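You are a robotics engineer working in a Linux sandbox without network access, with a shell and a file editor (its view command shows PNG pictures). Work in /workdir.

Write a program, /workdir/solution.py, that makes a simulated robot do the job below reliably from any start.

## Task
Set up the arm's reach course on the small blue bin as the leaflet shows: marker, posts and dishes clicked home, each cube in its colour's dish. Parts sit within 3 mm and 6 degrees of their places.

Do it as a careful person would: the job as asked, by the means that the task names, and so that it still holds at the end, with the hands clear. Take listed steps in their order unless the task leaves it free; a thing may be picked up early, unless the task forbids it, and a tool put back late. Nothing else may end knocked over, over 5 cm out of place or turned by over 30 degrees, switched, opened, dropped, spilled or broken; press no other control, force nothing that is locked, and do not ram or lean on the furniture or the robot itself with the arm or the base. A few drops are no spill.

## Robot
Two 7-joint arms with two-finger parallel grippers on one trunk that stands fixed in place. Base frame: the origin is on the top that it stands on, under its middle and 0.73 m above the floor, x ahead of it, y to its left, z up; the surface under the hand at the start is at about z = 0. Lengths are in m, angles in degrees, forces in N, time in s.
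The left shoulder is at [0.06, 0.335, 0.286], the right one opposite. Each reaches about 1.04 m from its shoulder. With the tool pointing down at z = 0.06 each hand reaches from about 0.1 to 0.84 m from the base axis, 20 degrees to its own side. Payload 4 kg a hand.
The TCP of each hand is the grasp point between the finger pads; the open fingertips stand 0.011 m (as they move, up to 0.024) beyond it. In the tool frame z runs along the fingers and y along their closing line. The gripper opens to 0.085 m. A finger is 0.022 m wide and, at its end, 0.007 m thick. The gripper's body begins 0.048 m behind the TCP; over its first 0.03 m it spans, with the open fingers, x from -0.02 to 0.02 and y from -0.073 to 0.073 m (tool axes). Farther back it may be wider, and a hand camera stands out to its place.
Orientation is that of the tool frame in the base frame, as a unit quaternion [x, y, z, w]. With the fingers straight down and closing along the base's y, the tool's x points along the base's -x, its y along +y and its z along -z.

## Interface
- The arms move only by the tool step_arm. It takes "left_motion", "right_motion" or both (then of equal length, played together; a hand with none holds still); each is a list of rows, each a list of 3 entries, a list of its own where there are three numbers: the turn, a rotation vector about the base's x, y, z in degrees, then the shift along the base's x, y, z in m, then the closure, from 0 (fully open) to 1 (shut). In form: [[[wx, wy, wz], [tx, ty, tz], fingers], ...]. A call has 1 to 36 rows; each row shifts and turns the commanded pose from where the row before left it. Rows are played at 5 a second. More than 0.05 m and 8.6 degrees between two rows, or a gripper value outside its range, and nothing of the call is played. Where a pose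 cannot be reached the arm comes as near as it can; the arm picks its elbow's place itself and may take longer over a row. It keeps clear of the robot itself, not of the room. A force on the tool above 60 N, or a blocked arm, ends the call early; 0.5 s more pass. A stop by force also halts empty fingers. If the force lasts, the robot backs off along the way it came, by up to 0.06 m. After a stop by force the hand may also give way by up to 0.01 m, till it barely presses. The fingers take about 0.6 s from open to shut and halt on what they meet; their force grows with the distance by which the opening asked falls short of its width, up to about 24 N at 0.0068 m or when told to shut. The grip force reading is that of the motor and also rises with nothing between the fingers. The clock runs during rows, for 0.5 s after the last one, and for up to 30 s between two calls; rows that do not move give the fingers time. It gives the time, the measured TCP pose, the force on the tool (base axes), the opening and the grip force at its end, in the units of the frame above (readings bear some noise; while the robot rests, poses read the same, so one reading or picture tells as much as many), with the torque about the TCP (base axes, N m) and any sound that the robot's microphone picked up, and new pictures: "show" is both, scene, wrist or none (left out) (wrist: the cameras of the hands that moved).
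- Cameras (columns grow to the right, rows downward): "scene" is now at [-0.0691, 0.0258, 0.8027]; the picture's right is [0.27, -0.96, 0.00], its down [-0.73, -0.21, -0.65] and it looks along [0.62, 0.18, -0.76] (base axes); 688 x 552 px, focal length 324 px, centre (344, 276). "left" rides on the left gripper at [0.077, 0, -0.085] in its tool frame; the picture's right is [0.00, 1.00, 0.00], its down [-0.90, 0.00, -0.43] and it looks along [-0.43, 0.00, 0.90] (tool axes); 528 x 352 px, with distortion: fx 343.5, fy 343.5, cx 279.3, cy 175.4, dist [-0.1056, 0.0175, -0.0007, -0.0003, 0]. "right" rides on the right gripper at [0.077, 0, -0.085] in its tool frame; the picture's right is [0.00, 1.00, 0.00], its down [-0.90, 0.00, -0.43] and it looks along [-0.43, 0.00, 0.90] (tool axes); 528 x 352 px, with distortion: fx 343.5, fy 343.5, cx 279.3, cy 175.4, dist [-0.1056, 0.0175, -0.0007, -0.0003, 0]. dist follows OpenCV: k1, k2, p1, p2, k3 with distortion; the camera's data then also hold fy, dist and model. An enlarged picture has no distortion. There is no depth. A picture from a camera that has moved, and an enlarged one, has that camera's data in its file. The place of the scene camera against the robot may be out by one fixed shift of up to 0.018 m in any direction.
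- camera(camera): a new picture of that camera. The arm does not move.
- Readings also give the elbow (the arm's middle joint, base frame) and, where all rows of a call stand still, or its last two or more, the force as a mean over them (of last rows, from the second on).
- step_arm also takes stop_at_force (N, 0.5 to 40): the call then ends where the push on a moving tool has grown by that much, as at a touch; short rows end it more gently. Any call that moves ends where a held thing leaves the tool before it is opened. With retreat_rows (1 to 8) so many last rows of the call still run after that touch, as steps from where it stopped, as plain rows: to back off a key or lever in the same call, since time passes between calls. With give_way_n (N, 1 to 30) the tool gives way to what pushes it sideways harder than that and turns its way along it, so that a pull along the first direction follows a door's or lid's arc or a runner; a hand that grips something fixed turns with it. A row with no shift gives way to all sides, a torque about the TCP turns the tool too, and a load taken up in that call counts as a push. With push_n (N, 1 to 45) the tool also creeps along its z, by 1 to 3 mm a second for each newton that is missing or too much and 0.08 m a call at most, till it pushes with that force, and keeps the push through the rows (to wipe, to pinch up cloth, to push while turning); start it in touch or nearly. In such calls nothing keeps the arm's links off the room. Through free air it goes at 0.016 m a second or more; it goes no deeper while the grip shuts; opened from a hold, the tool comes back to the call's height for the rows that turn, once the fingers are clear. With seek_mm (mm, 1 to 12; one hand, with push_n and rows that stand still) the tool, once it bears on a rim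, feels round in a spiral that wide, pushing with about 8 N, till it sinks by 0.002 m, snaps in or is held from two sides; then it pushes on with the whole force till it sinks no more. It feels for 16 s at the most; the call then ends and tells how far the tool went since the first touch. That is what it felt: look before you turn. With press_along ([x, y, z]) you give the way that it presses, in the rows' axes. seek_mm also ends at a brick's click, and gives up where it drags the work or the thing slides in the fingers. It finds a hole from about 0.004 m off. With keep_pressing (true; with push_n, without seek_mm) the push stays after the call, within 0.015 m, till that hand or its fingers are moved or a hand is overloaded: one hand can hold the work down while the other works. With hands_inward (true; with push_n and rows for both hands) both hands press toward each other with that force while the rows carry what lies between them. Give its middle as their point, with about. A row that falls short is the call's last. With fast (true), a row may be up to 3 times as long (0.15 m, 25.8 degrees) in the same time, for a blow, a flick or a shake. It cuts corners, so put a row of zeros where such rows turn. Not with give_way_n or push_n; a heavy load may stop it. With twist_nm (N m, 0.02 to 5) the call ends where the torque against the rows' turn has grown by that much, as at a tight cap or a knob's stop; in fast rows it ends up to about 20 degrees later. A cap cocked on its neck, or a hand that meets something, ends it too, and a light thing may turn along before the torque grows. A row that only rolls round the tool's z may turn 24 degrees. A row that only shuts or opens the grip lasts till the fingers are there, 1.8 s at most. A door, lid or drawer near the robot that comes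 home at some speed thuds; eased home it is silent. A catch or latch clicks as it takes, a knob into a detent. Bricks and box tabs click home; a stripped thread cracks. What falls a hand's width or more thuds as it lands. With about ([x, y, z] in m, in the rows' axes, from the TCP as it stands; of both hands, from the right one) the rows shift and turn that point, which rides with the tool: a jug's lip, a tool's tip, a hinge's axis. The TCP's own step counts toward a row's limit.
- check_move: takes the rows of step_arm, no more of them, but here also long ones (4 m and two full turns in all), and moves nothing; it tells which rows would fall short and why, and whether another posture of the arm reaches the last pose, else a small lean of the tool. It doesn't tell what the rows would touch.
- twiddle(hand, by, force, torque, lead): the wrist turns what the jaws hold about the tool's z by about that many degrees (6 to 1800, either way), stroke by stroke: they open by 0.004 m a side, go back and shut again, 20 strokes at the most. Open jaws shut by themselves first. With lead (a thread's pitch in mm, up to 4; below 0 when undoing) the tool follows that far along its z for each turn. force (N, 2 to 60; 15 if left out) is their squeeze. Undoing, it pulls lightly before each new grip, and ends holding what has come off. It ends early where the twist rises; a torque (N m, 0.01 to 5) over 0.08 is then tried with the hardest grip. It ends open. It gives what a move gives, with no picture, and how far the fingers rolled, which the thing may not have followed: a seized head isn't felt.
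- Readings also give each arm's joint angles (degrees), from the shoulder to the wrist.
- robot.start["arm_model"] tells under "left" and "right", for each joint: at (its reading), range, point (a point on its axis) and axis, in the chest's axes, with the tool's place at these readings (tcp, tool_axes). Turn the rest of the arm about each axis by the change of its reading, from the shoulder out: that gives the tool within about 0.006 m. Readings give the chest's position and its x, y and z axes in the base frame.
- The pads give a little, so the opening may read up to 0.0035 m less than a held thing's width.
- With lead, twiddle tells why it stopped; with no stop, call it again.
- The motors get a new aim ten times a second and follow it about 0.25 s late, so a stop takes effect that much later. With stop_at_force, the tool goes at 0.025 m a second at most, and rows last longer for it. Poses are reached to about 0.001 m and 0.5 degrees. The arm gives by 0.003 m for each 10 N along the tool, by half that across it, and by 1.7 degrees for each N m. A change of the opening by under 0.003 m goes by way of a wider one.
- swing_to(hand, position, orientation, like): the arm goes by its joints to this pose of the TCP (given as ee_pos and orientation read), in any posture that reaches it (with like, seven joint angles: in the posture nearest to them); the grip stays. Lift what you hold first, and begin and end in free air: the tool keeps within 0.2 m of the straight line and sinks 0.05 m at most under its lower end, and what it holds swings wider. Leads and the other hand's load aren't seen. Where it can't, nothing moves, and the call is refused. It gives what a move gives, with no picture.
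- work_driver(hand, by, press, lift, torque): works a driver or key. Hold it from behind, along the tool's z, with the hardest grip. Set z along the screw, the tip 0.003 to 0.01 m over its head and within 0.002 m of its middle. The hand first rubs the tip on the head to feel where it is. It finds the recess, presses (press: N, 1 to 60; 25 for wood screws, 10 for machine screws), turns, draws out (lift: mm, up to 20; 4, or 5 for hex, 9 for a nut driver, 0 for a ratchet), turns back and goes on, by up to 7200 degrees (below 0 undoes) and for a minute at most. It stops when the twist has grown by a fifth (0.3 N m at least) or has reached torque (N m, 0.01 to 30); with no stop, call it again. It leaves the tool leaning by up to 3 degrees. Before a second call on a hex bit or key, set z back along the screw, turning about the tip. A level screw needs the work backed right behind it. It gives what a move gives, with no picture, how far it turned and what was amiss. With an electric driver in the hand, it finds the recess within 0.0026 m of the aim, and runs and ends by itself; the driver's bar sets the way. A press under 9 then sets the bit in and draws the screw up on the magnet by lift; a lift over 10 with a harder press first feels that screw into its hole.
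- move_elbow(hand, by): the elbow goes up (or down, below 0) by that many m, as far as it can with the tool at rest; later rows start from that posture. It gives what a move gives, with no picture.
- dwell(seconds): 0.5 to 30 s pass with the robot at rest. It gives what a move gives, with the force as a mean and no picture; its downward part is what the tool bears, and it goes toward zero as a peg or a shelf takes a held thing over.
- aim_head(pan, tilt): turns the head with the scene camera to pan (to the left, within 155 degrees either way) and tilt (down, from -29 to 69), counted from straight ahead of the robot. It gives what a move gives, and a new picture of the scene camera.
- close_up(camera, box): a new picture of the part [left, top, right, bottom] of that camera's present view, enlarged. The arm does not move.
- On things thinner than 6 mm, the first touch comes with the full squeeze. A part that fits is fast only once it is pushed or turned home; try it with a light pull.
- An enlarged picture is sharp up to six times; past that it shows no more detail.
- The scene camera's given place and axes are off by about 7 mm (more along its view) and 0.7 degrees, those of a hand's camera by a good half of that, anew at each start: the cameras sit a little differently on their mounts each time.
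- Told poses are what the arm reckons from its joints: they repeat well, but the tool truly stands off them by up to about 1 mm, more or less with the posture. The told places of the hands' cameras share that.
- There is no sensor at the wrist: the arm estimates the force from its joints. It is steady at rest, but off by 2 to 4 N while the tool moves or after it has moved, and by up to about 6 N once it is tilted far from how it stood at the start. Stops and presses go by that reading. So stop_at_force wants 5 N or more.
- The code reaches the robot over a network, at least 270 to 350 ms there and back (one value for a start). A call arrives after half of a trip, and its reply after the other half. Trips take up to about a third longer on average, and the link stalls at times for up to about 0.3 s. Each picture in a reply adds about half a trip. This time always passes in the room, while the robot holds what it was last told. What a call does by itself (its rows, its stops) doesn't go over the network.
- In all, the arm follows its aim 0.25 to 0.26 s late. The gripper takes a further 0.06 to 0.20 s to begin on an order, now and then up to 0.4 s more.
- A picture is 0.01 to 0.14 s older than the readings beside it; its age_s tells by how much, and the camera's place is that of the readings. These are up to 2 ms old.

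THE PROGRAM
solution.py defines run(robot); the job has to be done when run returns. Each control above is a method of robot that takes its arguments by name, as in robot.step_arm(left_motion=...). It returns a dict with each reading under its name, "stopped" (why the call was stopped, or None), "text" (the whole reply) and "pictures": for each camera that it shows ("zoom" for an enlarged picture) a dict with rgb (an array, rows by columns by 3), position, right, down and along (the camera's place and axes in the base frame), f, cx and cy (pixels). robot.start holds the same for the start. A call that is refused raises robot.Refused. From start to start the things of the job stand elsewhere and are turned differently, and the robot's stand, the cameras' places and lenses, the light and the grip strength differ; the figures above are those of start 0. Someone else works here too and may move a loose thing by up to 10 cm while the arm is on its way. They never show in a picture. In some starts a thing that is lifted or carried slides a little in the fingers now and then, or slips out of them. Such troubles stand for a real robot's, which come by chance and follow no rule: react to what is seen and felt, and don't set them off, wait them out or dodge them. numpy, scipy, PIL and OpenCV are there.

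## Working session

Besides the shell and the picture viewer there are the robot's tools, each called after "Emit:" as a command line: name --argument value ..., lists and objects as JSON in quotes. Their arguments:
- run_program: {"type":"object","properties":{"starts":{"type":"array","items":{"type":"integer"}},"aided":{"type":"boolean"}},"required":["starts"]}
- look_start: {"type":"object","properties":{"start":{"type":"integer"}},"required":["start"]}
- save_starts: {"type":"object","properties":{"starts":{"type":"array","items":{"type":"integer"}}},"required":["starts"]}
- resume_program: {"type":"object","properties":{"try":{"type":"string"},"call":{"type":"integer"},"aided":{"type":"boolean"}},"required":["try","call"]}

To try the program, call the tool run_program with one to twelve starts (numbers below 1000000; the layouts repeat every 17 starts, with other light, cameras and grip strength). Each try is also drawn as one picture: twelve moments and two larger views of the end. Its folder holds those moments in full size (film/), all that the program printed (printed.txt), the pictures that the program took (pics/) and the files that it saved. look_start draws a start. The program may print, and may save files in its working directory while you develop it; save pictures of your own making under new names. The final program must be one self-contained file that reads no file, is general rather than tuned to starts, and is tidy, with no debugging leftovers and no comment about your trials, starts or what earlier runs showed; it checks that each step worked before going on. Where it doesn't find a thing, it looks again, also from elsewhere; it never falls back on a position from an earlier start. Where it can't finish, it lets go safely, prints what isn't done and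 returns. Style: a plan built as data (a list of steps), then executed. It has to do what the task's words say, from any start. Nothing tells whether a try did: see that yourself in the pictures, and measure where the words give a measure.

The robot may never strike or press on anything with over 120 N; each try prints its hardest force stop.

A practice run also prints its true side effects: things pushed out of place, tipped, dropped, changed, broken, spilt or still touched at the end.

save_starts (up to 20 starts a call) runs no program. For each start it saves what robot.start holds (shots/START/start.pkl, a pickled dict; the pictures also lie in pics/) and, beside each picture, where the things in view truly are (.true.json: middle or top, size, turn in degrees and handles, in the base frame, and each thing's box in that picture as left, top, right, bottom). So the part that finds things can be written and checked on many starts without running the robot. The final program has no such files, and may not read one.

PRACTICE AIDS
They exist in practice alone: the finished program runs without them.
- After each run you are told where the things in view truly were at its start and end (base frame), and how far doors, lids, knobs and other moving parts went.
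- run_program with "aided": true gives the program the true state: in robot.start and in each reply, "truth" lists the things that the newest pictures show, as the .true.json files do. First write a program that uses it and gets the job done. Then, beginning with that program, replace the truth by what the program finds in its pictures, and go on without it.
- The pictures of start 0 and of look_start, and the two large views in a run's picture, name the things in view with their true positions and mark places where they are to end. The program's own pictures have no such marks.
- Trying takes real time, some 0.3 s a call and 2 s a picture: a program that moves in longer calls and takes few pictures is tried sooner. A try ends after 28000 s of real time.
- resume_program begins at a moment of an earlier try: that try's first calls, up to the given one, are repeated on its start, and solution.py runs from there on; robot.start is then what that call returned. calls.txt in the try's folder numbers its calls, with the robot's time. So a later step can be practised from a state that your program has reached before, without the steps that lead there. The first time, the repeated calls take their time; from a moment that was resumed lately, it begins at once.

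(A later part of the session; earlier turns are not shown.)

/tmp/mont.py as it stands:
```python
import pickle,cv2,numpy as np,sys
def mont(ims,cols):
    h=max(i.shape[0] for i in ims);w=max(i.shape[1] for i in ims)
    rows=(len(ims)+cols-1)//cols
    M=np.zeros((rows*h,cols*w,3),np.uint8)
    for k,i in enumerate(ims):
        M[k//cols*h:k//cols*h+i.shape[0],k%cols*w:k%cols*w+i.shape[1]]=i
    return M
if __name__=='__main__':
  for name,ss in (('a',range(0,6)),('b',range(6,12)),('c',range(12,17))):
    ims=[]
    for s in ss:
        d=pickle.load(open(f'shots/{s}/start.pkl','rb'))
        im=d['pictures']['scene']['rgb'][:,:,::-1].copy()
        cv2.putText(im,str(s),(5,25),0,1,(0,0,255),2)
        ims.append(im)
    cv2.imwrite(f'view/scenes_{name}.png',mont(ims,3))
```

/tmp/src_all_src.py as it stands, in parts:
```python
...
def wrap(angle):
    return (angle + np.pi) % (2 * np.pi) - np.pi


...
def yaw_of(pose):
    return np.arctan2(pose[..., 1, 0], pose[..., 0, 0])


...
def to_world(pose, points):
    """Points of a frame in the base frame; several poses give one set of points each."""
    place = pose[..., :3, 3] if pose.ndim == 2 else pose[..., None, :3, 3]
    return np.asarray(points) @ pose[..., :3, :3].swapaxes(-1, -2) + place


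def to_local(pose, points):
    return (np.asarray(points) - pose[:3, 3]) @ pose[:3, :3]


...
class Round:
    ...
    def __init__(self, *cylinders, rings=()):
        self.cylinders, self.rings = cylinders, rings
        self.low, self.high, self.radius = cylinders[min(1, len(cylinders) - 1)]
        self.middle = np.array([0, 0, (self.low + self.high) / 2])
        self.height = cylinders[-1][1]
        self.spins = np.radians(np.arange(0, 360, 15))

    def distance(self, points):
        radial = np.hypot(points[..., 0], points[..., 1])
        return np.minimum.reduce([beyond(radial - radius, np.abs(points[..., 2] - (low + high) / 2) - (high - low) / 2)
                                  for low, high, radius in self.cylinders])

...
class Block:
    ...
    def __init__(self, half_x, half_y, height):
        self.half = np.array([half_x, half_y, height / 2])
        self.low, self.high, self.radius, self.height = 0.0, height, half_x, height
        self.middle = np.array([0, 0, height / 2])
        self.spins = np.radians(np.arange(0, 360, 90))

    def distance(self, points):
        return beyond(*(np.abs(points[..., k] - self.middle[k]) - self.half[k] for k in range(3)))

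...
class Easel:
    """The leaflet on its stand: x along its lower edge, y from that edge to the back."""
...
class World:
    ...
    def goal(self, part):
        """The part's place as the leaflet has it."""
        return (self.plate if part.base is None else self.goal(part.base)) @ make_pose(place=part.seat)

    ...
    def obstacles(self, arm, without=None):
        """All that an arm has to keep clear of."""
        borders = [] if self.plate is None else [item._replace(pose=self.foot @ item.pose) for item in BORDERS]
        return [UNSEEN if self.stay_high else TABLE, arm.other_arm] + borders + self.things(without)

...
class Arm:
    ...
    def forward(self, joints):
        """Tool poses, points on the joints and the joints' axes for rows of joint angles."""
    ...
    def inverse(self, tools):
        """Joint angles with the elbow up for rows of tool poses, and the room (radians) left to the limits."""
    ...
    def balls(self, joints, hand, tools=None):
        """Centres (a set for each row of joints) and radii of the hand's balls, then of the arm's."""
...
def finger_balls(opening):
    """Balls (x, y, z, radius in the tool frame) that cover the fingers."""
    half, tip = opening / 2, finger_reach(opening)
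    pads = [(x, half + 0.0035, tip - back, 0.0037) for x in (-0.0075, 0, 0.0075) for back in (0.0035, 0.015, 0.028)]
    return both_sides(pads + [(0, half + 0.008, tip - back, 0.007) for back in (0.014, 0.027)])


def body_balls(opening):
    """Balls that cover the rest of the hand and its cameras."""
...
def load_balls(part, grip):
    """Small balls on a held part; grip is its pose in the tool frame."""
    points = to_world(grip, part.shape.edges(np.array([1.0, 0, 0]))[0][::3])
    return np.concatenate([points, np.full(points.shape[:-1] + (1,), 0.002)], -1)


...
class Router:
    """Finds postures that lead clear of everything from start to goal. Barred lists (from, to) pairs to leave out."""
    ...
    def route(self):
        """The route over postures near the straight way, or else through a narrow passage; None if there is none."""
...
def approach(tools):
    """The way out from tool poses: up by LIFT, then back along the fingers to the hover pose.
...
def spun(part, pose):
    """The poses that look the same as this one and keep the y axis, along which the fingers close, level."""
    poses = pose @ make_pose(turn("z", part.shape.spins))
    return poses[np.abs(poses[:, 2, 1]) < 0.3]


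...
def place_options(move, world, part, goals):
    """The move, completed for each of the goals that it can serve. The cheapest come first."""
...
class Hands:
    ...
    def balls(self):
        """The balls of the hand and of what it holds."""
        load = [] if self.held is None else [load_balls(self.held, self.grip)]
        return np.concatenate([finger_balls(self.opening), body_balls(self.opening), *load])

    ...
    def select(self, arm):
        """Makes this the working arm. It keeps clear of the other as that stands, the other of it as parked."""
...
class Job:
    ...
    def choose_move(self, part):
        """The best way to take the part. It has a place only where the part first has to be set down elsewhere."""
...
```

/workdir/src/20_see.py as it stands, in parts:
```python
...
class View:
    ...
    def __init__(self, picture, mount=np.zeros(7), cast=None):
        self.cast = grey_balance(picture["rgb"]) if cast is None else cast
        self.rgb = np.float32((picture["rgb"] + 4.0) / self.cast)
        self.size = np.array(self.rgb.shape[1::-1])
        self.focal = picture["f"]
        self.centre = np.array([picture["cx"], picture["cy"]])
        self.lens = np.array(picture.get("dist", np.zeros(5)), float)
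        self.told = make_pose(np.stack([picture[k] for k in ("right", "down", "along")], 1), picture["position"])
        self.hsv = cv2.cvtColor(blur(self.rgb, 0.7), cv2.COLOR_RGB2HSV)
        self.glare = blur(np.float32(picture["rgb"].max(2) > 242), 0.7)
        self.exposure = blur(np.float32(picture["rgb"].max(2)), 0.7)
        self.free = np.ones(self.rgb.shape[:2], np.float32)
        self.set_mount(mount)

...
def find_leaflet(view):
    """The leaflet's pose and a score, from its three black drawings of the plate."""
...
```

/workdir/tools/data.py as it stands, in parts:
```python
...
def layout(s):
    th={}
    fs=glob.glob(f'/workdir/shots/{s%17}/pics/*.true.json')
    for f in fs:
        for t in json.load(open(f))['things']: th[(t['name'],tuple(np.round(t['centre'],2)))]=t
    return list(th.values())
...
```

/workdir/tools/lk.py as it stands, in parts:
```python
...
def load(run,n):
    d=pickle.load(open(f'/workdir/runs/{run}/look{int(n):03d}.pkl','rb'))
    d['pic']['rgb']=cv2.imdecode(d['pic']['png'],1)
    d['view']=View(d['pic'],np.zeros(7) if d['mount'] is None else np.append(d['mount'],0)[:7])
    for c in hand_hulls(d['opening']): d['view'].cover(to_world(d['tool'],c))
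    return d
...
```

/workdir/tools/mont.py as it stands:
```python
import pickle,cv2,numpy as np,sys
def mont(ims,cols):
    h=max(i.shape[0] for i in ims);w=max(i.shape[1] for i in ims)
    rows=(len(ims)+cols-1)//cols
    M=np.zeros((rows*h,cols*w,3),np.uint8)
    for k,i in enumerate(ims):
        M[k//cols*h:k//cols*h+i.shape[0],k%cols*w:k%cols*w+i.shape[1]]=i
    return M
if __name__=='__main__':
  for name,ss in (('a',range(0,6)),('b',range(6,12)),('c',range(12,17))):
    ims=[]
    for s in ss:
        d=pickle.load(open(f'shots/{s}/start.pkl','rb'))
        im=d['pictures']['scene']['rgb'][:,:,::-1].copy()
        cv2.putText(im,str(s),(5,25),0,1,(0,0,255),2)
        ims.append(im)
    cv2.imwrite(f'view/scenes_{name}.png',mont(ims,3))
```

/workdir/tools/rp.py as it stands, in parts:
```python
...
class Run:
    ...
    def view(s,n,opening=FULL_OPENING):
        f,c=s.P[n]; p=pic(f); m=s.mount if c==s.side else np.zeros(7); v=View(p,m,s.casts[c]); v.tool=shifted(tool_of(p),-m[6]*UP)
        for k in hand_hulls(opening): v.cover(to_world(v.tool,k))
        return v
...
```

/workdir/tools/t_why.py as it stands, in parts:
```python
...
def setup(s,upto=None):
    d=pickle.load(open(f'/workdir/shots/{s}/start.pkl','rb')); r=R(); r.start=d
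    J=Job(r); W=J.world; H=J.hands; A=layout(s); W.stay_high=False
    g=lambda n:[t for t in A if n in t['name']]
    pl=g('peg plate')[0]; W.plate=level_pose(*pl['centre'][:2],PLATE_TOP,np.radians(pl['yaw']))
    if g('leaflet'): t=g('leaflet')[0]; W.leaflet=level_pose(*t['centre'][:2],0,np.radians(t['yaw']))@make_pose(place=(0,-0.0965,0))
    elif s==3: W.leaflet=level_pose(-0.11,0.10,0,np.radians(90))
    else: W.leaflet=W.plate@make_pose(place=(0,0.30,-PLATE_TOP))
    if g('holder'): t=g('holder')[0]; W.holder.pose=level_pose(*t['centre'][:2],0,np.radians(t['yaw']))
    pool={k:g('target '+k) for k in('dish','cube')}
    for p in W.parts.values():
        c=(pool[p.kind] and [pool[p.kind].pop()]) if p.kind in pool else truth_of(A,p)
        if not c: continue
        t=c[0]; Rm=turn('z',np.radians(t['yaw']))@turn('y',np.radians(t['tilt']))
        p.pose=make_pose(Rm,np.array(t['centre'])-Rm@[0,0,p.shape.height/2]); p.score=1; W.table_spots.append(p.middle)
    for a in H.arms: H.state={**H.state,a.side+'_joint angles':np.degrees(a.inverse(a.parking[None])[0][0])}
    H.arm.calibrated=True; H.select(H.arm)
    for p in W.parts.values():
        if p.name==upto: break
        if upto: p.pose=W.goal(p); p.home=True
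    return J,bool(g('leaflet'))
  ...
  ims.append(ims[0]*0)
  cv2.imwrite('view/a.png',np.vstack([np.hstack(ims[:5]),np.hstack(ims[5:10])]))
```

```bash
cd /workdir && for r in 011_start35 013_start30 013_start42 016_start27 016_start32; do echo "== $r"; grep -n -B7 -A1 "SETBACK.*slipped" runs/$r/log.txt | cut -c1-150; done; echo; for r in 027_start310 027_start316 027_start320 022_start213 022_start216; do echo "== $r"; awk '{printf "%s ", substr($4,1,2)} END{print ""}' runs/$r/calls.txt | cut -c1-900; done
```

```text
== 011_start35
251- 630.3    aim ok s0.94 at[0.676, 0.372, 0.012] err[-1.1, -0.5, 0.0] tilt0.0/0 moved [-0.4, -0.8, 0.0]
252- 634.8   look091 #308
253- 634.8    aim ok s0.94 at[0.676, 0.373, 0.012] err[-1.3, -0.5, 0.0] tilt0.0/0 moved [-0.2, 0.1, 0.0]
254- 639.1    closed 0.0524 20.7 [-1.2, 0.4, 0.5]
255- 639.1   look092 #311
256- 639.1    noted [0.83, 0.82] [0.5, 0.3, 0.0] true-est(part axes)[-1.6, 0.3, -0.0] tilt0.0/1
257- 644.7    LOST pink dish score0.94
258: 644.7 !! SETBACK the pink dish slipped out of the fingers
259- 647.4   look093 #315
== 013_start30
178- 443.6    aim ok s0.97 at[0.661, 0.486, 0.012] err[-0.3, 0.1, 0.0] tilt0.0/0 moved [0.4, 0.2, 0.0]
179- 448.4   look069 #214
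180- 448.4    aim ok s0.97 at[0.661, 0.486, 0.012] err[-0.5, 0.1, 0.0] tilt0.0/0 moved [-0.2, 0.1, 0.0]
181- 452.8    closed 0.0525 30.9 [0.0, -0.6, -0.4]
182- 452.8   look070 #217
183- 452.8    noted [0.94] [-0.4, 0.1, 0.0] true-est(part axes)[0.1, -0.1, 0.0] tilt0.0/0
184- 458.5    LOST pink dish score0.97
185: 458.5 !! SETBACK the pink dish slipped out of the fingers
186- 464.5   look071 #223
== 013_start42
19-  91.7    aim ok s0.90 at[0.394, 0.201, 0.015] err[-1.4, -0.3, 0.0] tilt0.0/0 moved [1.0, -0.7, 0.0]
20-  96.1   look011 #33
21-  96.1    aim ok s0.90 at[0.394, 0.201, 0.015] err[-1.1, -0.1, 0.0] tilt0.0/0 moved [0.3, 0.2, 0.0]
22- 100.4    closed 0.0315 26.5 [0.7, 1.3, 1.4]
23- 100.4   look012 #36
24- 100.4    noted [0.67, 0.7] [0.0, -1.2, -0.0] true-est(part axes)[-0.2, 1.5, -0.0] tilt0.0/1
25- 105.9    LOST start marker score0.90
26: 105.9 !! SETBACK the start marker slipped out of the fingers
27- 111.5   look013 #42
== 016_start27
172- 454.3    aim ok s0.98 at[0.799, 0.403, 0.012] tilt0.0 moved [-0.5, 0.4, 0.0]
173- 458.9   look061 #208
174- 458.9    aim ok s0.98 at[0.799, 0.403, 0.012] tilt0.0 moved [0.0, -0.2, 0.0]
175- 463.4    closed 0.0526 31.0 [-2.0, 0.4, 0.9]
176- 463.4   look062 #211
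177- 463.4    noted [0.98] [0.3, -0.0, -0.0] 
178- 466.4    LOST pink dish score0.98
179: 466.4 !! SETBACK the pink dish slipped out of the fingers
180- 472.4   look063 #216
== 016_start32
69- 193.5    aim ok s0.85 at[0.371, 0.153, 0.045] tilt0.0 moved [0.4, 0.4, 0.0]
70- 197.9   look027 #87
71- 197.9    aim ok s0.85 at[0.37, 0.153, 0.045] tilt0.0 moved [-0.6, 0.0, 0.0]
72- 201.6    closed 0.0147 32.3 [0.7, 0.3, 1.1]
73- 201.6   look028 #90
74- 201.6    noted [0.73, 0.7] [-0.5, -0.1, -0.0] 
75- 204.6    LOST orange post score0.85
76: 204.6 !! SETBACK the orange post slipped out of the fingers
77- 210.6   look029 #95
--
88- 235.5   look034 #108
89- 235.5    plate True 6 [-0.1, -0.1, 0.0] -0.00 z0.1330
90- 241.0    pushed 17 - before [0.1, -0.2] vs landing [0.3, 0.0, -0.1] 
91- 243.1    pushed 17 - before [0.4, -0.1] vs landing [0.6, -0.1, -0.1] 
92- 246.2    pushed 27 - before [0.6, -0.2] vs landing [2.1, -1.7, -1.6] 
93- 246.2    REGRIP 
94- 249.8    LOST orange post score0.85
95: 249.8 !! SETBACK the orange post slipped out of the fingers
96- 257.9   look035 #119

== 027_start310
sw sw ca cl cl sw sw ca sw ca sw sw ca sw sw sw ca sw ca sw ca sw ca st sw ca st ca st st ca st sw sw ca st ca st st st st ca st sw ca st ca st st ca st sw ca st ca st st st st st st st ca st sw ca st ca st st ca st sw sw ca st ca st st st st ca st sw ca st ca st st ca st sw ca st ca st st st st ca st sw ca st ca st st ca st sw sw ca st ca st st st st ca st sw ca st ca st st ca st sw ca st ca st st st st st ca st sw sw ca st ca st st ca st sw sw ca st ca st st st st st ca st sw ca st ca st st ca st sw ca st ca st st st st st st st ca st sw sw ca st ca st st ca st sw st st sw ca sw ca sw ca st sw sw ca st ca st st st sw sw st st st st sw sw ca st sw ca st ca st st ca st sw ca st ca st st st st st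 st st ca st sw ca st ca st st ca st sw ca st ca st st st st ca st sw ca st ca st st ca st sw ca st ca st st st st st st ca st sw sw ca st ca st st ca st sw sw ca st ca st st st st ca st sw ca st 
== 027_start316
sw sw ca cl cl sw ca sw ca sw sw sw ca sw ca sw sw ca sw ca sw ca st sw sw ca st ca st st st sw sw st st st st sw ca st sw ca st ca st st ca st sw ca st ca st st st st st st ca st sw ca st ca st st ca st sw ca st ca st st st st st st ca st sw ca st ca st st ca st sw sw ca st ca st st st st ca st sw ca st ca st st ca st sw ca st ca st st st st st ca st sw ca st ca st st ca st sw sw ca st ca st st st st ca st sw ca st ca st st ca st sw sw ca st ca st st st st st ca st sw sw ca st ca st st ca st sw ca st ca st st st st st ca st sw sw ca st ca st st ca st sw sw ca st ca st st st st st st st ca st sw ca st ca st st ca st sw st sw ca sw ca sw ca sw ca sw ca st sw ca st ca st st st sw sw st st st st sw ca st sw ca st ca st st ca st sw ca st ca st st st st st ca st sw ca st ca st st ca st sw ca st ca st st st st ca st sw ca st ca st st ca st sw ca st ca st st st st st st ca st sw ca st ca st st 
== 027_start320
sw sw ca cl cl sw ca sw sw ca sw ca sw ca sw ca sw sw ca sw ca sw ca sw ca st sw ca st ca st st st sw st st sw ca sw ca st sw ca st ca st st st sw sw st st st st sw ca st sw sw ca st ca st st st sw sw st st st st sw ca st sw ca st ca st st ca st sw ca st ca st st st st ca st sw sw ca st ca st st st sw sw sw st st st st sw sw ca st sw ca st ca st st ca st sw ca st ca st st st st st st ca st sw ca st ca st st ca st sw sw ca st ca st st st st st ca st sw ca st ca st st ca st sw sw ca st ca st st st st st ca st sw ca st ca st st ca st sw sw ca st ca st st st st st ca st sw ca st ca st st ca st sw sw ca st ca st st st st st ca st sw ca st ca st st ca st sw ca st ca st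 st st st st ca st sw sw ca st ca st st ca st sw sw ca st ca st st st st st ca st sw ca st ca st st ca st sw ca st ca st st st st st st st ca st sw sw ca st ca st st st sw st st st st sw ca st sw ca st ca st st ca st sw ca st ca 
== 022_start213
sw sw ca cl cl sw ca sw ca sw sw sw ca sw ca sw sw ca sw ca sw ca st sw ca st ca st st ca st sw sw ca st ca st st st st ca st sw ca st ca st st ca st sw ca st ca st st st st ca st sw ca st ca st st ca st sw sw ca st ca st st st st ca st sw ca st ca st st ca st sw ca st ca st st st st ca st sw ca st ca st st ca st sw sw ca st ca st st st st ca st sw ca st ca st st ca st sw ca st ca st st st st st ca st sw ca st ca st st ca st st st sw ca st sw ca st ca st sw ca st sw ca st ca st st st sw sw st st sw ca sw ca sw ca sw ca sw ca sw ca sw ca sw ca sw ca sw ca sw ca sw ca sw sw ca sw ca sw ca sw ca sw sw ca sw sw ca sw sw sw ca sw ca sw ca sw ca sw ca sw ca sw ca sw ca sw ca sw ca sw ca sw ca sw ca sw ca sw ca sw ca sw ca sw ca sw ca sw ca sw ca sw ca sw ca sw ca sw ca sw ca sw ca sw ca sw sw sw ca sw ca sw ca sw ca sw ca sw ca sw ca sw ca sw ca sw sw ca st sw ca st ca st st ca st sw ca st ca 
== 022_start216
sw sw ca cl cl sw ca sw ca sw sw ca sw sw sw ca sw sw sw ca sw ca sw ca sw ca sw ca sw ca sw ca sw ca st sw ca st ca st st ca st sw ca st ca st st st st ca st sw sw ca st ca st st ca st sw sw ca st ca st st st st ca st sw ca st ca st st ca st sw sw ca st ca st st st st st ca st sw ca st ca st st ca st sw sw ca sw ca sw ca st sw ca st ca st st ca st sw sw ca st ca st st st st ca st sw sw ca st ca st st st st sw ca sw ca st sw sw ca st ca st st ca st st st sw ca st sw ca st ca st st ca st sw sw ca st ca st st st st st st st ca st sw ca st ca st st ca st sw ca st ca st st st st st ca st sw sw ca st ca st st ca st sw ca st ca st st st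 st st ca st sw sw ca st ca st st ca st sw ca st ca st st st st ca st sw ca st ca st st ca st sw ca st ca st st st st ca st sw ca st ca st st ca st sw ca st ca st st st st ca sw ca sw ca sw ca sw ca sw ca sw ca sw sw sw ca sw sw ca sw ca sw sw sw ca st sw sw sw 
```

```bash
cd /workdir && cat tools/t_chain.py; cat tools/t_plan.py; cat tools/lib.py; nproc
```

```text
"""t_chain.py layouts names [e] : chain of choose_move for a post beside the bin"""
import sys; sys.path.insert(0,'/workdir/tools')
from t_why import *
rng=np.random.default_rng(0)
def rolled(W,p,ang,y,dirn):
    hx=to_local(W.plate,W.holder.pose[:3,3])[0]; sg=np.sign(hx); x=sg*(abs(hx)-0.024+0.09)/2; last=None
    R=W.plate[:3,:3]@turn('z',np.radians(90+ang))@turn('y',np.pi/2)
    for k in range(80):
        c=to_world(W.plate,[x-sg*dirn*k*0.001,y,0]); c[2]=0; pose=resting_pose(p.shape,R,c)
        if gap(W.things(without=p),to_world(pose,p.shape.edges(UP)[0])).min()<0: break
        last=pose
    return last
for s in eval(sys.argv[1]):
  for name in sys.argv[2].split(','):
    J,k=setup(s,name+' post'); W=J.world; H=J.hands; p=W.parts[name+' post']
    W.table_spots += [*to_world(W.plate, [(x * 0.08, y * 0.14, 0) for x in (-1, 1) for y in (-1, 1)]), *(arm.shoulder for arm in H.arms)]
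    for q in W.parts.values():
        if q.kind=="post" and q is not p and len(sys.argv)>3: q.pose=W.goal(q); q.home=True
    out=[]; t0=time.time()
    for ang,y,dirn in ((0,0.0,1),(17,0.06,1),(-17,-0.06,1),(30,0.0,1),(5,0.03,-1)):
        pose=rolled(W,p,ang+180*rng.integers(2),y,dirn)
        if pose is None: out.append('-'); continue
        o=''
        for k in range(4):
            p.pose=pose; p.score=.9
            try: m=J.choose_move(p)
            except Setback: o+='X'; break
            if m.jaws==SHUT:
                d=(m.place-m.pick)[:3,3]; dl=d@W.plate[:3,:3]; o+='S(%d,%d|%.0f)'%(dl[0]*100,dl[1]*100,m.cost); pose=shifted(pose,d-0.009*unit(d)); continue
            up=tilt_of(m.place@m.grip)<60
            o+=('o' if up else 'e' if m.jaws.shut>0.03 else 'r')+'%.0f'%m.cost; break
        out.append(o)
    print(s,name,round(to_local(W.plate,W.holder.pose[:3,3])[0],3),' '.join(out),'%.0fs'%(time.time()-t0),flush=True)
import sys; sys.path.insert(0,'/workdir/tools')
from t_why import *
for s in map(int,sys.argv[1:]):
    J,k=setup(s); W=J.world; H=J.hands; out='%d:'%s; t0=time.time()
    W.table_spots += [*to_world(W.plate, [(x * 0.08, y * 0.14, 0) for x in (-1, 1) for y in (-1, 1)]), *(arm.shoulder for arm in H.arms)]
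    for p in W.parts.values():
        if p.pose is not None:
          try:
            m=J.choose_move(p)
            if m.arm is not H.arm:
                H.state={**H.state,H.arm.side+'_joint angles':np.degrees(H.arm.inverse(H.arm.parking[None])[0][0])}; H.select(m.arm); m.arm.calibrated=True
            a=np.degrees(np.arctan2(m.grip[0,2],-m.grip[2,2]))
            o=' %s%s a%d c%.1f%s'%(''.join(w[:1] for w in p.name.split()),'' if m.arm.side=='left' else '(R)',round(a),m.cost,' SIDE%s'%m.place[:2,3].round(2) if m.place is not None else '')
            hand=np.concatenate([finger_balls(m.jaws.open),body_balls(m.jaws.open)])
            q1=m.arm.inverse(approach(m.pick)[-1:])[0][0]
            r1=Router(m.arm,W.obstacles(m.arm),hand,H.joints(),q1).route()
            pl_=[m] if m.place is not None else place_options(m,W,p,spun(p,W.goal(p)))
            q2=m.arm.inverse(approach(pl_[0].place)[-1:])[0][0]
            r2=Router(m.arm,W.obstacles(m.arm,p),np.concatenate([hand,load_balls(p,m.grip)]),q1,q2).route()
            o+=' r%s%s'%tuple('X' if x is None else len(x)-1 for x in(r1,r2))
            H.state={**H.state,m.arm.side+'_joint angles':np.degrees(q2)}
            if m.cost>2.5 or 'X' in o or 'R' in o or abs(m.jaws.open-m.jaws.shut-0.016)>1e-6: out+=o+' sp%d |'%((m.jaws.open-m.jaws.shut)*1000)
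          except Setback as e: out+=' !!'+str(e)
        p.pose=W.goal(p); p.home=True
    print(out,'%.0fs'%(time.time()-t0),flush=True)
import sys,time,glob; sys.path.insert(0,'/workdir/tools')
from data import *
SRC=''.join(open(f).read()+'\n' for f in sorted(glob.glob('/workdir/'+os.environ.get('SRC','src')+'/[1-5]*.py')))
open('/tmp/src_all_'+os.environ.get('SRC','src')+'.py','w').write(SRC)
exec(compile(SRC,'/tmp/src_all_'+os.environ.get('SRC','src')+'.py','exec'))
def truth_of(T,part):
    k=part.kind
    c=[t for t in T if t['name'].endswith(k)]
    if k=='post': c=[t for t in c if abs(t['size'][2]-part.shape.height)<0.002]
    return c
2
```

```bash
cd /workdir && cat > /tmp/e.py <<'E'
import sys; sys.path.insert(0,'/workdir/tools')
from t_why import *
from mont import mont
ims=[]
for s in range(17):
    J,k=setup(s); W=J.world
    d=pickle.load(open(f'/workdir/shots/{s}/start.pkl','rb')); p=d['pictures']['scene']
    # top view of the table plane in the plate's frame
    x,y=np.meshgrid(np.arange(-.7,.7,.004),np.arange(.7,-.5,-.004))
    P=to_world(W.foot,np.stack([x,y,0*x],-1).reshape(-1,3))-p['position']
    z=P@p['along']; u=p['cx']+p['f']*(P@p['right'])/z; v=p['cy']+p['f']*(P@p['down'])/z
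    u[z<0.05]=-1
    im=cv2.remap(np.ascontiguousarray(p['rgb'][...,::-1]),np.float32(u).reshape(x.shape),np.float32(v).reshape(x.shape),1)
    for yy in (-0.2,-0.3): r=int((0.7-yy)/.004); im[r,::3]=(0,0,255)
    b=to_local(W.foot,[0,0,0]); cv2.circle(im,(int((b[0]+.7)/.004),int((.7-b[1])/.004)),5,(0,255,255),-1)
    cv2.putText(im,str(s),(5,15),0,0.5,(255,255,255)); ims.append(im)
cv2.imwrite('view/a.png',mont(ims,5))
E
OMP_NUM_THREADS=1 python3 /tmp/e.py
```

```text
(no output)
```

View /workdir/view/a.png

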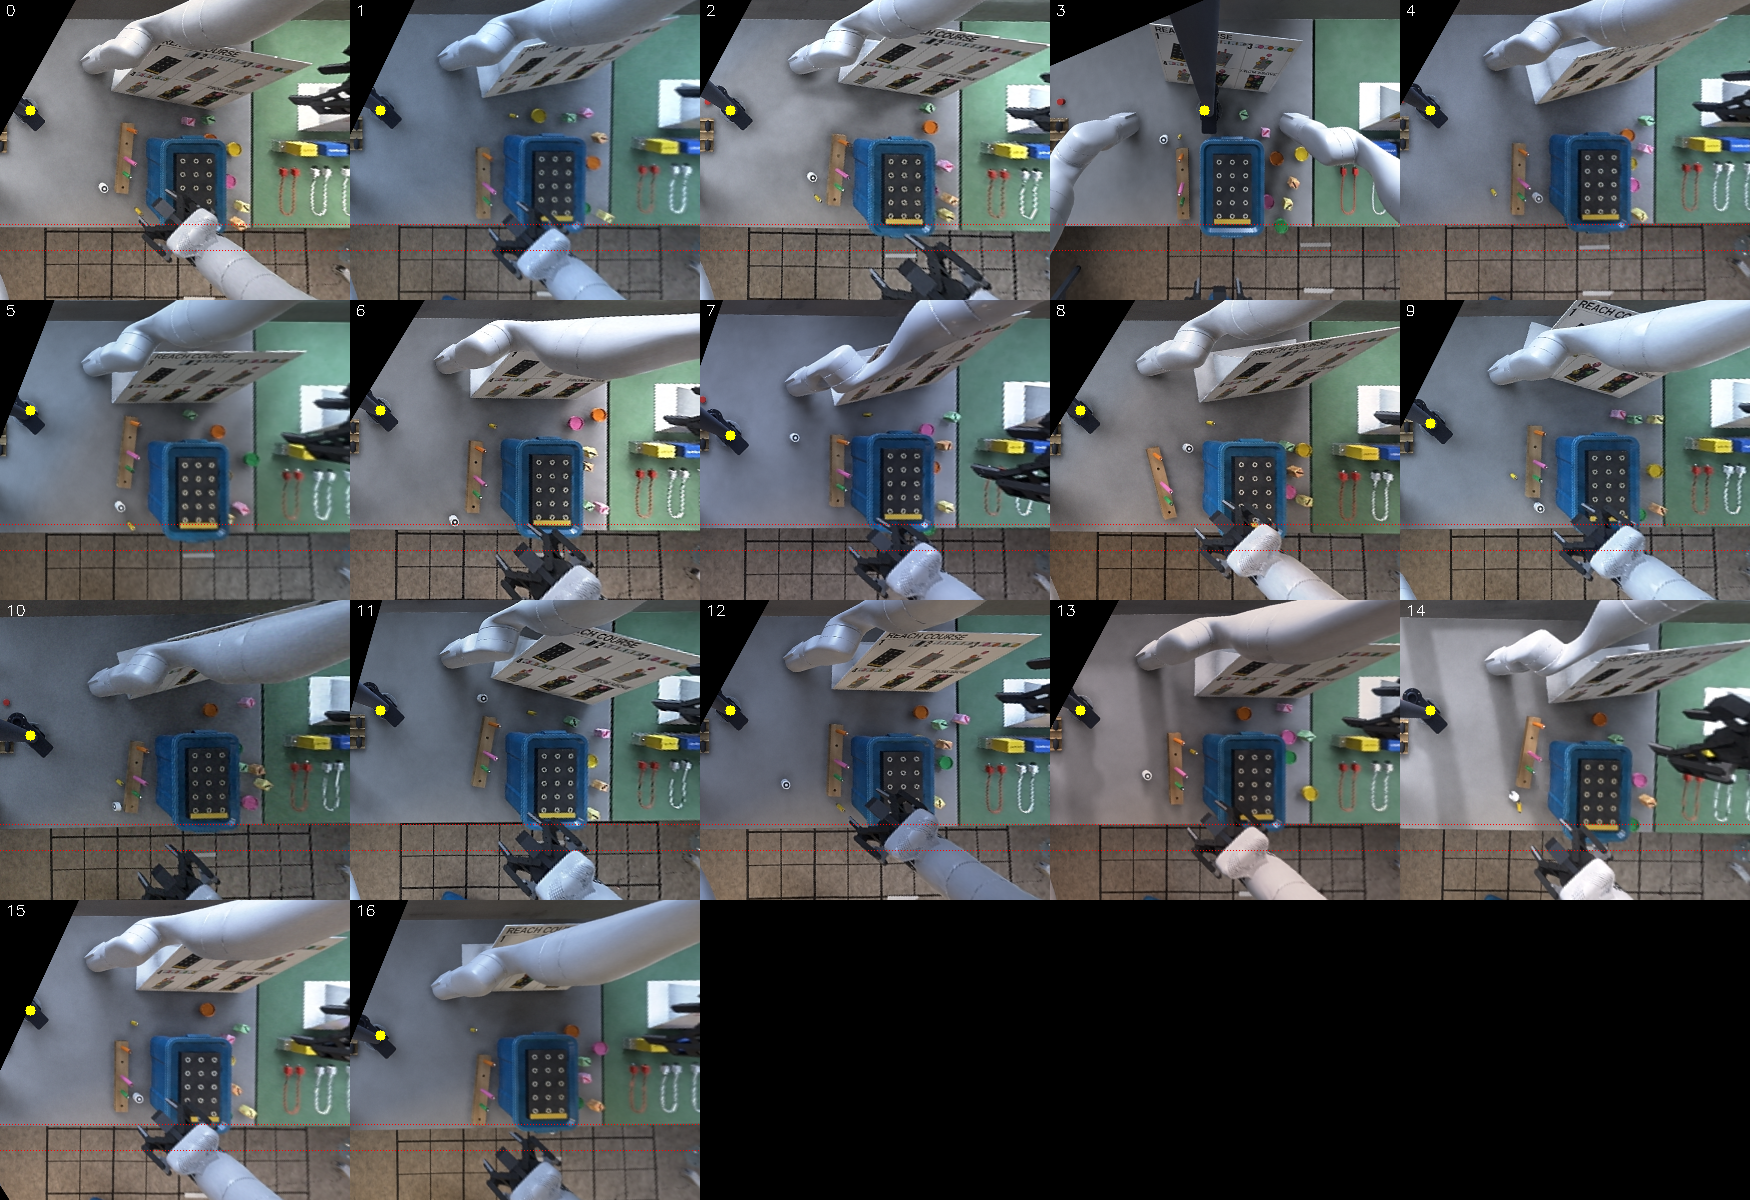

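```bash
cd /workdir && cat > tools/t_edge.py <<'E'
"""t_edge.py out layouts : the carry paths in the plate's frame"""
import sys; sys.path.insert(0,'/workdir/tools')
from t_why import *
def path(J,p,m,place):
    W=J.world; arm=m.arm
    hand=np.concatenate([finger_balls(m.jaws.shut),body_balls(m.jaws.shut),load_balls(p,m.grip)])
    q=arm.inverse(approach(np.array([m.pick,place]))[:,-1])[0]
    kw={'plate':W.plate} if 'plate' in Router.__init__.__code__.co_varnames else {}
    r=Router(arm,W.obstacles(arm,p),hand,*q,**kw).route()
    if r is None: return None,q[1],0
    js=np.concatenate([np.linspace(a,b,20) for a,b in zip(r,r[1:])])
    pts=np.concatenate([approach(m.pick)[:,:3,3],arm.forward(js)[0][:,:3,3],approach(place)[::-1,:3,3]])
    return to_local(W.foot,pts),q[1],len(r)-1
if __name__=='__main__':
  out={}
  for s in map(int,sys.argv[2:]):
    J,k=setup(s); W=J.world; H=J.hands; o='%d:'%s; t0=time.time()
    W.table_spots += [*to_world(W.plate, [(x * 0.08, y * 0.14, 0) for x in (-1, 1) for y in (-1, 1)]), *(arm.shoulder for arm in H.arms)]
    for p in W.parts.values():
        for rep in range(3):
          if p.pose is None: break
          try: m=J.choose_move(p)
          except Setback as e: o+=' !!'+str(e); break
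          if m.arm is not H.arm:
              H.state={**H.state,H.arm.side+'_joint angles':np.degrees(H.arm.inverse(H.arm.parking[None])[0][0])}; H.select(m.arm); m.arm.calibrated=True
          place=m.place if m.place is not None else place_options(m,W,p,spun(p,W.goal(p)))[0].place
          pts,q,n=path(J,p,m,place)
          H.state={**H.state,m.arm.side+'_joint angles':np.degrees(q)}
          if pts is None: o+=' X'
          else:
              out[s,p.name,rep]=(pts,n,m.cost,m.place is not None)
              if pts[:,1].min()<-0.15: o+=' %s%s %.0f>%.0f(z%.0f)'%(''.join(w[:1] for w in p.name.split()),'S'*(m.place is not None),pts[0,1]*100,pts[:,1].min()*100,pts[pts[:,1].argmin(),2]*100)
          if m.place is None: break
          p.pose=m.place@m.grip
        p.pose=W.goal(p); p.home=True
    print(o,'%.0fs'%(time.time()-t0),flush=True)
  pickle.dump(out,open(sys.argv[1],'wb'))
E
export OMP_NUM_THREADS=1; SRC=src_v10 python3 tools/t_edge.py /tmp/e0a.pkl 0 1 2 3 4 5 6 7 8 > /tmp/o1 & sleep 1; SRC=src_v10 python3 tools/t_edge.py /tmp/e0b.pkl 9 10 11 12 13 14 15 16 > /tmp/o2; wait; cat /tmp/o1 /tmp/o2
cat > tools/p_edge.py <<'E'
import sys,pickle,cv2,numpy as np
ims=[]
for tag in sys.argv[1:]:
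    D={**pickle.load(open(f'/tmp/{tag}a.pkl','rb')),**pickle.load(open(f'/tmp/{tag}b.pkl','rb'))}
    im=np.full((750,850,3),255,np.uint8); f=lambda p:np.int32(np.stack([(p[:,0]+.45)*1000,(.42-p[:,1])*1000],1))
    cv2.polylines(im,[f(np.array([[-.111,-.165],[.111,-.165],[.111,.165],[-.111,.165]]))],True,(255,0,0),2); cv2.polylines(im,[f(np.array([[-.5,-.21],[.5,-.21]]))],False,(0,0,0),2)
    for k,(p,n,c,side) in D.items(): cv2.polylines(im,[f(p)],False,(0,0,255) if side else (0,150,0),1); cv2.circle(im,tuple(f(p)[0].tolist()),2,(0,0,0),-1)
    m=np.array([p[:,1].min() for p,*_ in D.values()]); print(tag,len(m),[(t,int((m<t).sum())) for t in(-.15,-.17,-.19,-.21)],'legs',np.mean([v[1] for v in D.values()]).round(2),'cost',np.mean([v[2] for v in D.values()]).round(2),'side',sum(v[3] for v in D.values()),'top',np.mean([v[0][:,2].max() for v in D.values()]).round(3))
    ims.append(im)
cv2.imwrite('/workdir/view/a.png',np.hstack(ims))
E
python3 tools/p_edge.py e0
```

```text
0: yp -15>-17(z15) gc -19>-19(z4) 6s
1: sm -21>-24(z15) pc -17>-17(z4) 4s
2: 5s
3: od -21>-22(z13) 17s
4: od -15>-15(z3) pc -17>-17(z4) 6s
5: yp -18>-18(z4) 6s
6: sm -17>-17(z16) 6s
7: od -21>-21(z3) 5s
8: od -15>-15(z3) 6s
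9: od -15>-15(z3) 6s
10: sm -12>-17(z19) 9s
11: pc -17>-17(z4) 5s
12: yp -13>-15(z16) 6s
13: 9s
14: od -17>-17(z3) 12s
15: od -16>-16(z3) 6s
16: sm -21>-21(z14) 8s
e0 227 [(-0.15, 18), (-0.17, 11), (-0.19, 4), (-0.21, 3)] legs 1.53 cost 0.94 side 8 top 0.298
```

View /workdir/view/a.png

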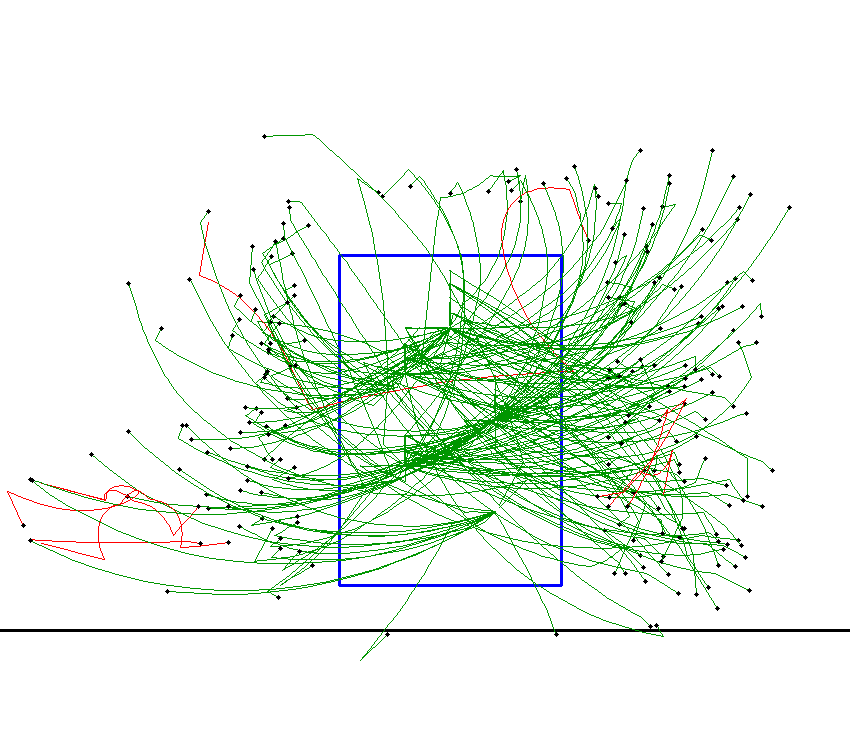

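```bash
cd /workdir && cat > /tmp/a.py <<'E'
import sys; sys.path.insert(0,'/workdir/tools')
from rp import *
from t_why import setup
J0,k=setup(5); L=J0.world.leaflet
A=layout(5); pl=[t for t in A if 'peg plate' in t['name']][0]
print([t for t in A if 'leaflet' in t['name']])
R=Run('027_start311',pl['centre'][:2]); W=R.W; J=R.J
print('true',L[:2,3].round(3),np.degrees(yaw_of(L)).round(1),'est',W.leaflet[:2,3].round(3),np.degrees(yaw_of(W.leaflet)).round(1))
arm=J.hands.arm
hand=np.concatenate([finger_balls(0.06),body_balls(0.06)])
for n in R.P:
    v=R.view(n); T=v.tool; q=arm.inverse(T[None])[0]
    c,r=arm.balls(q,hand,T[None])
    g=Easel.distance(to_local(L,c))[0]-r
    Lf,sc=find_leaflet(v)
    s='' if Lf is None or sc<1.2 else 'leaflet %s %.1f s%.1f'%((to_local(L,Lf[:3,3])[:2]*1000).round(),np.degrees(wrap(yaw_of(Lf)-yaw_of(L))),sc)
    if g.min()<0.04 or s: print(n,R.P[n][1],'gap %.0f ball %d/%d at %s'%(g.min()*1000,g.argmin(),len(hand),to_local(L,c[0,g.argmin()]).round(3)),s)
E
OMP_NUM_THREADS=1 python3 /tmp/a.py; grep -n "def find_leaflet" -A48 src/20_see.py
```

```text
[{'name': 'course leaflet', 'centre': [0.296, 0.49, 0.133], 'size': [0.42, 0.193, 0.265], 'yaw': 46.0, 'tilt': 0, 'foot_top_z': [0.0, 0.265], 'box': [194, -24, 566, 174]}]
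true [0.365 0.423] 46.0 est [0.349 0.426] 38.1
12 left gap 129 ball 50/50 at [-0.249  0.119  0.447] leaflet [-9. 14.] -7.9 s2.1
39 left gap 116 ball 30/50 at [-0.14   0.016  0.329] leaflet [ 9. -6.] 0.6 s1.7
249 left gap 40 ball 50/50 at [-0.142  0.069  0.334] 
296 left gap 36 ball 17/50 at [ 0.07  -0.022  0.045] 
299 left gap 24 ball 17/50 at [ 0.07  -0.022  0.019] 
194:def find_leaflet(view):
195-    """The leaflet's pose and a score, from its three black drawings of the plate."""
196-    drawings = [(-0.133, 0.194, -0.21), (0.001, 0.062, -0.21), (0.136, 0.067, 0.0)]
197-    inner = [(x, y, 0) for x in (-0.018, 0, 0.018) for y in (-0.024, -0.008, 0.012, 0.032)]
198-    outer = [(x, y, 0) for x in (-0.041, 0.041) for y in (-0.034, -0.012, 0.010, 0.034)]
199-    dark, bright = (Easel.on_sheet([to_world(level_pose(x, y, 0, lean), spots)[:, :2] for x, y, lean in drawings])
200-                    for spots in (inner, outer))
201-    light = np.log(view.rgb.mean(2))
202-    smooth = blur(light, 1.5)
203-
204-    def score(values):
205-        poses = level_pose(values[:, 0], values[:, 1], 0, values[:, 2])
206-        total = 0
207-        for inside, outside in zip(dark, bright):
208-            pixels = view.project(to_world(poses, np.concatenate([inside, outside])))
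209-            shade = sample(smooth, pixels)
210-            low, high = shade[:, :len(inside)], shade[:, len(inside):]
211-            contrast = high.mean(1) - low.mean(1) - high.std(1) - 0.5 * low.std(1)
212-            total = total + np.tanh(np.maximum(contrast, 0)) * view.shows(pixels).all(1)
213-        return total * (((view.eye - poses[:, :3, 3]) * poses[:, :3, 1]).sum(1) < 0)
214-
215-    size = 0.022 * view.focal / 0.5
216-    yaws = np.radians(np.arange(0, 360, 4))
217-    guesses = [np.zeros((1, 3))]
218-    for pixel in peaks(blur(light, 2 * size) - blur(light, 0.6 * size), size, 0.08, 25):
219-        for middle in dark.mean(1):
220-            places = view.on_level(pixel, middle[2]) - turn("z", yaws) @ middle
221-            guesses.append(np.column_stack([places[:, :2], yaws]))
222-    guesses = np.concatenate(guesses)
223-    random = np.random.default_rng(0)
224-    for spread in (0.012, 0.008, 0.005, 0.003, 0.002):
225-        kept = guesses[np.argsort(-score(guesses))[:25]]
226-        guesses = np.concatenate([kept] + [kept + random.normal(0, spread, kept.shape) * (1, 1, 6) for _ in range(60)])
227-    scores = score(guesses)
228-    x, y, yaw = guesses[scores.argmax()]
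229-    return level_pose(x, y, 0, yaw), scores.max()
230-
231-
232-# Score tells how well the shape fits; alone, how surely it is this part: it shows in full and its colour ends at
233-# its outline. Tint goes from 0, where it has another part's colour, to 1. Lead tells how clearly a lying part's peg
234-# is at this end rather than the other.
235-Sighting = namedtuple("Sighting", "pose score alone tint lead", defaults=(0.0, 0.0, 0.5, 0.0))
236-Outline = namedtuple("Outline", "points normals rim")
237-
238-
239-class Fitter:
240-    """Fits a part's shape to a view: by its colour's outline first, then by the edges."""
241-
242-    # Brightness and two colour differences, the latter weighted up since shadows have none.
```

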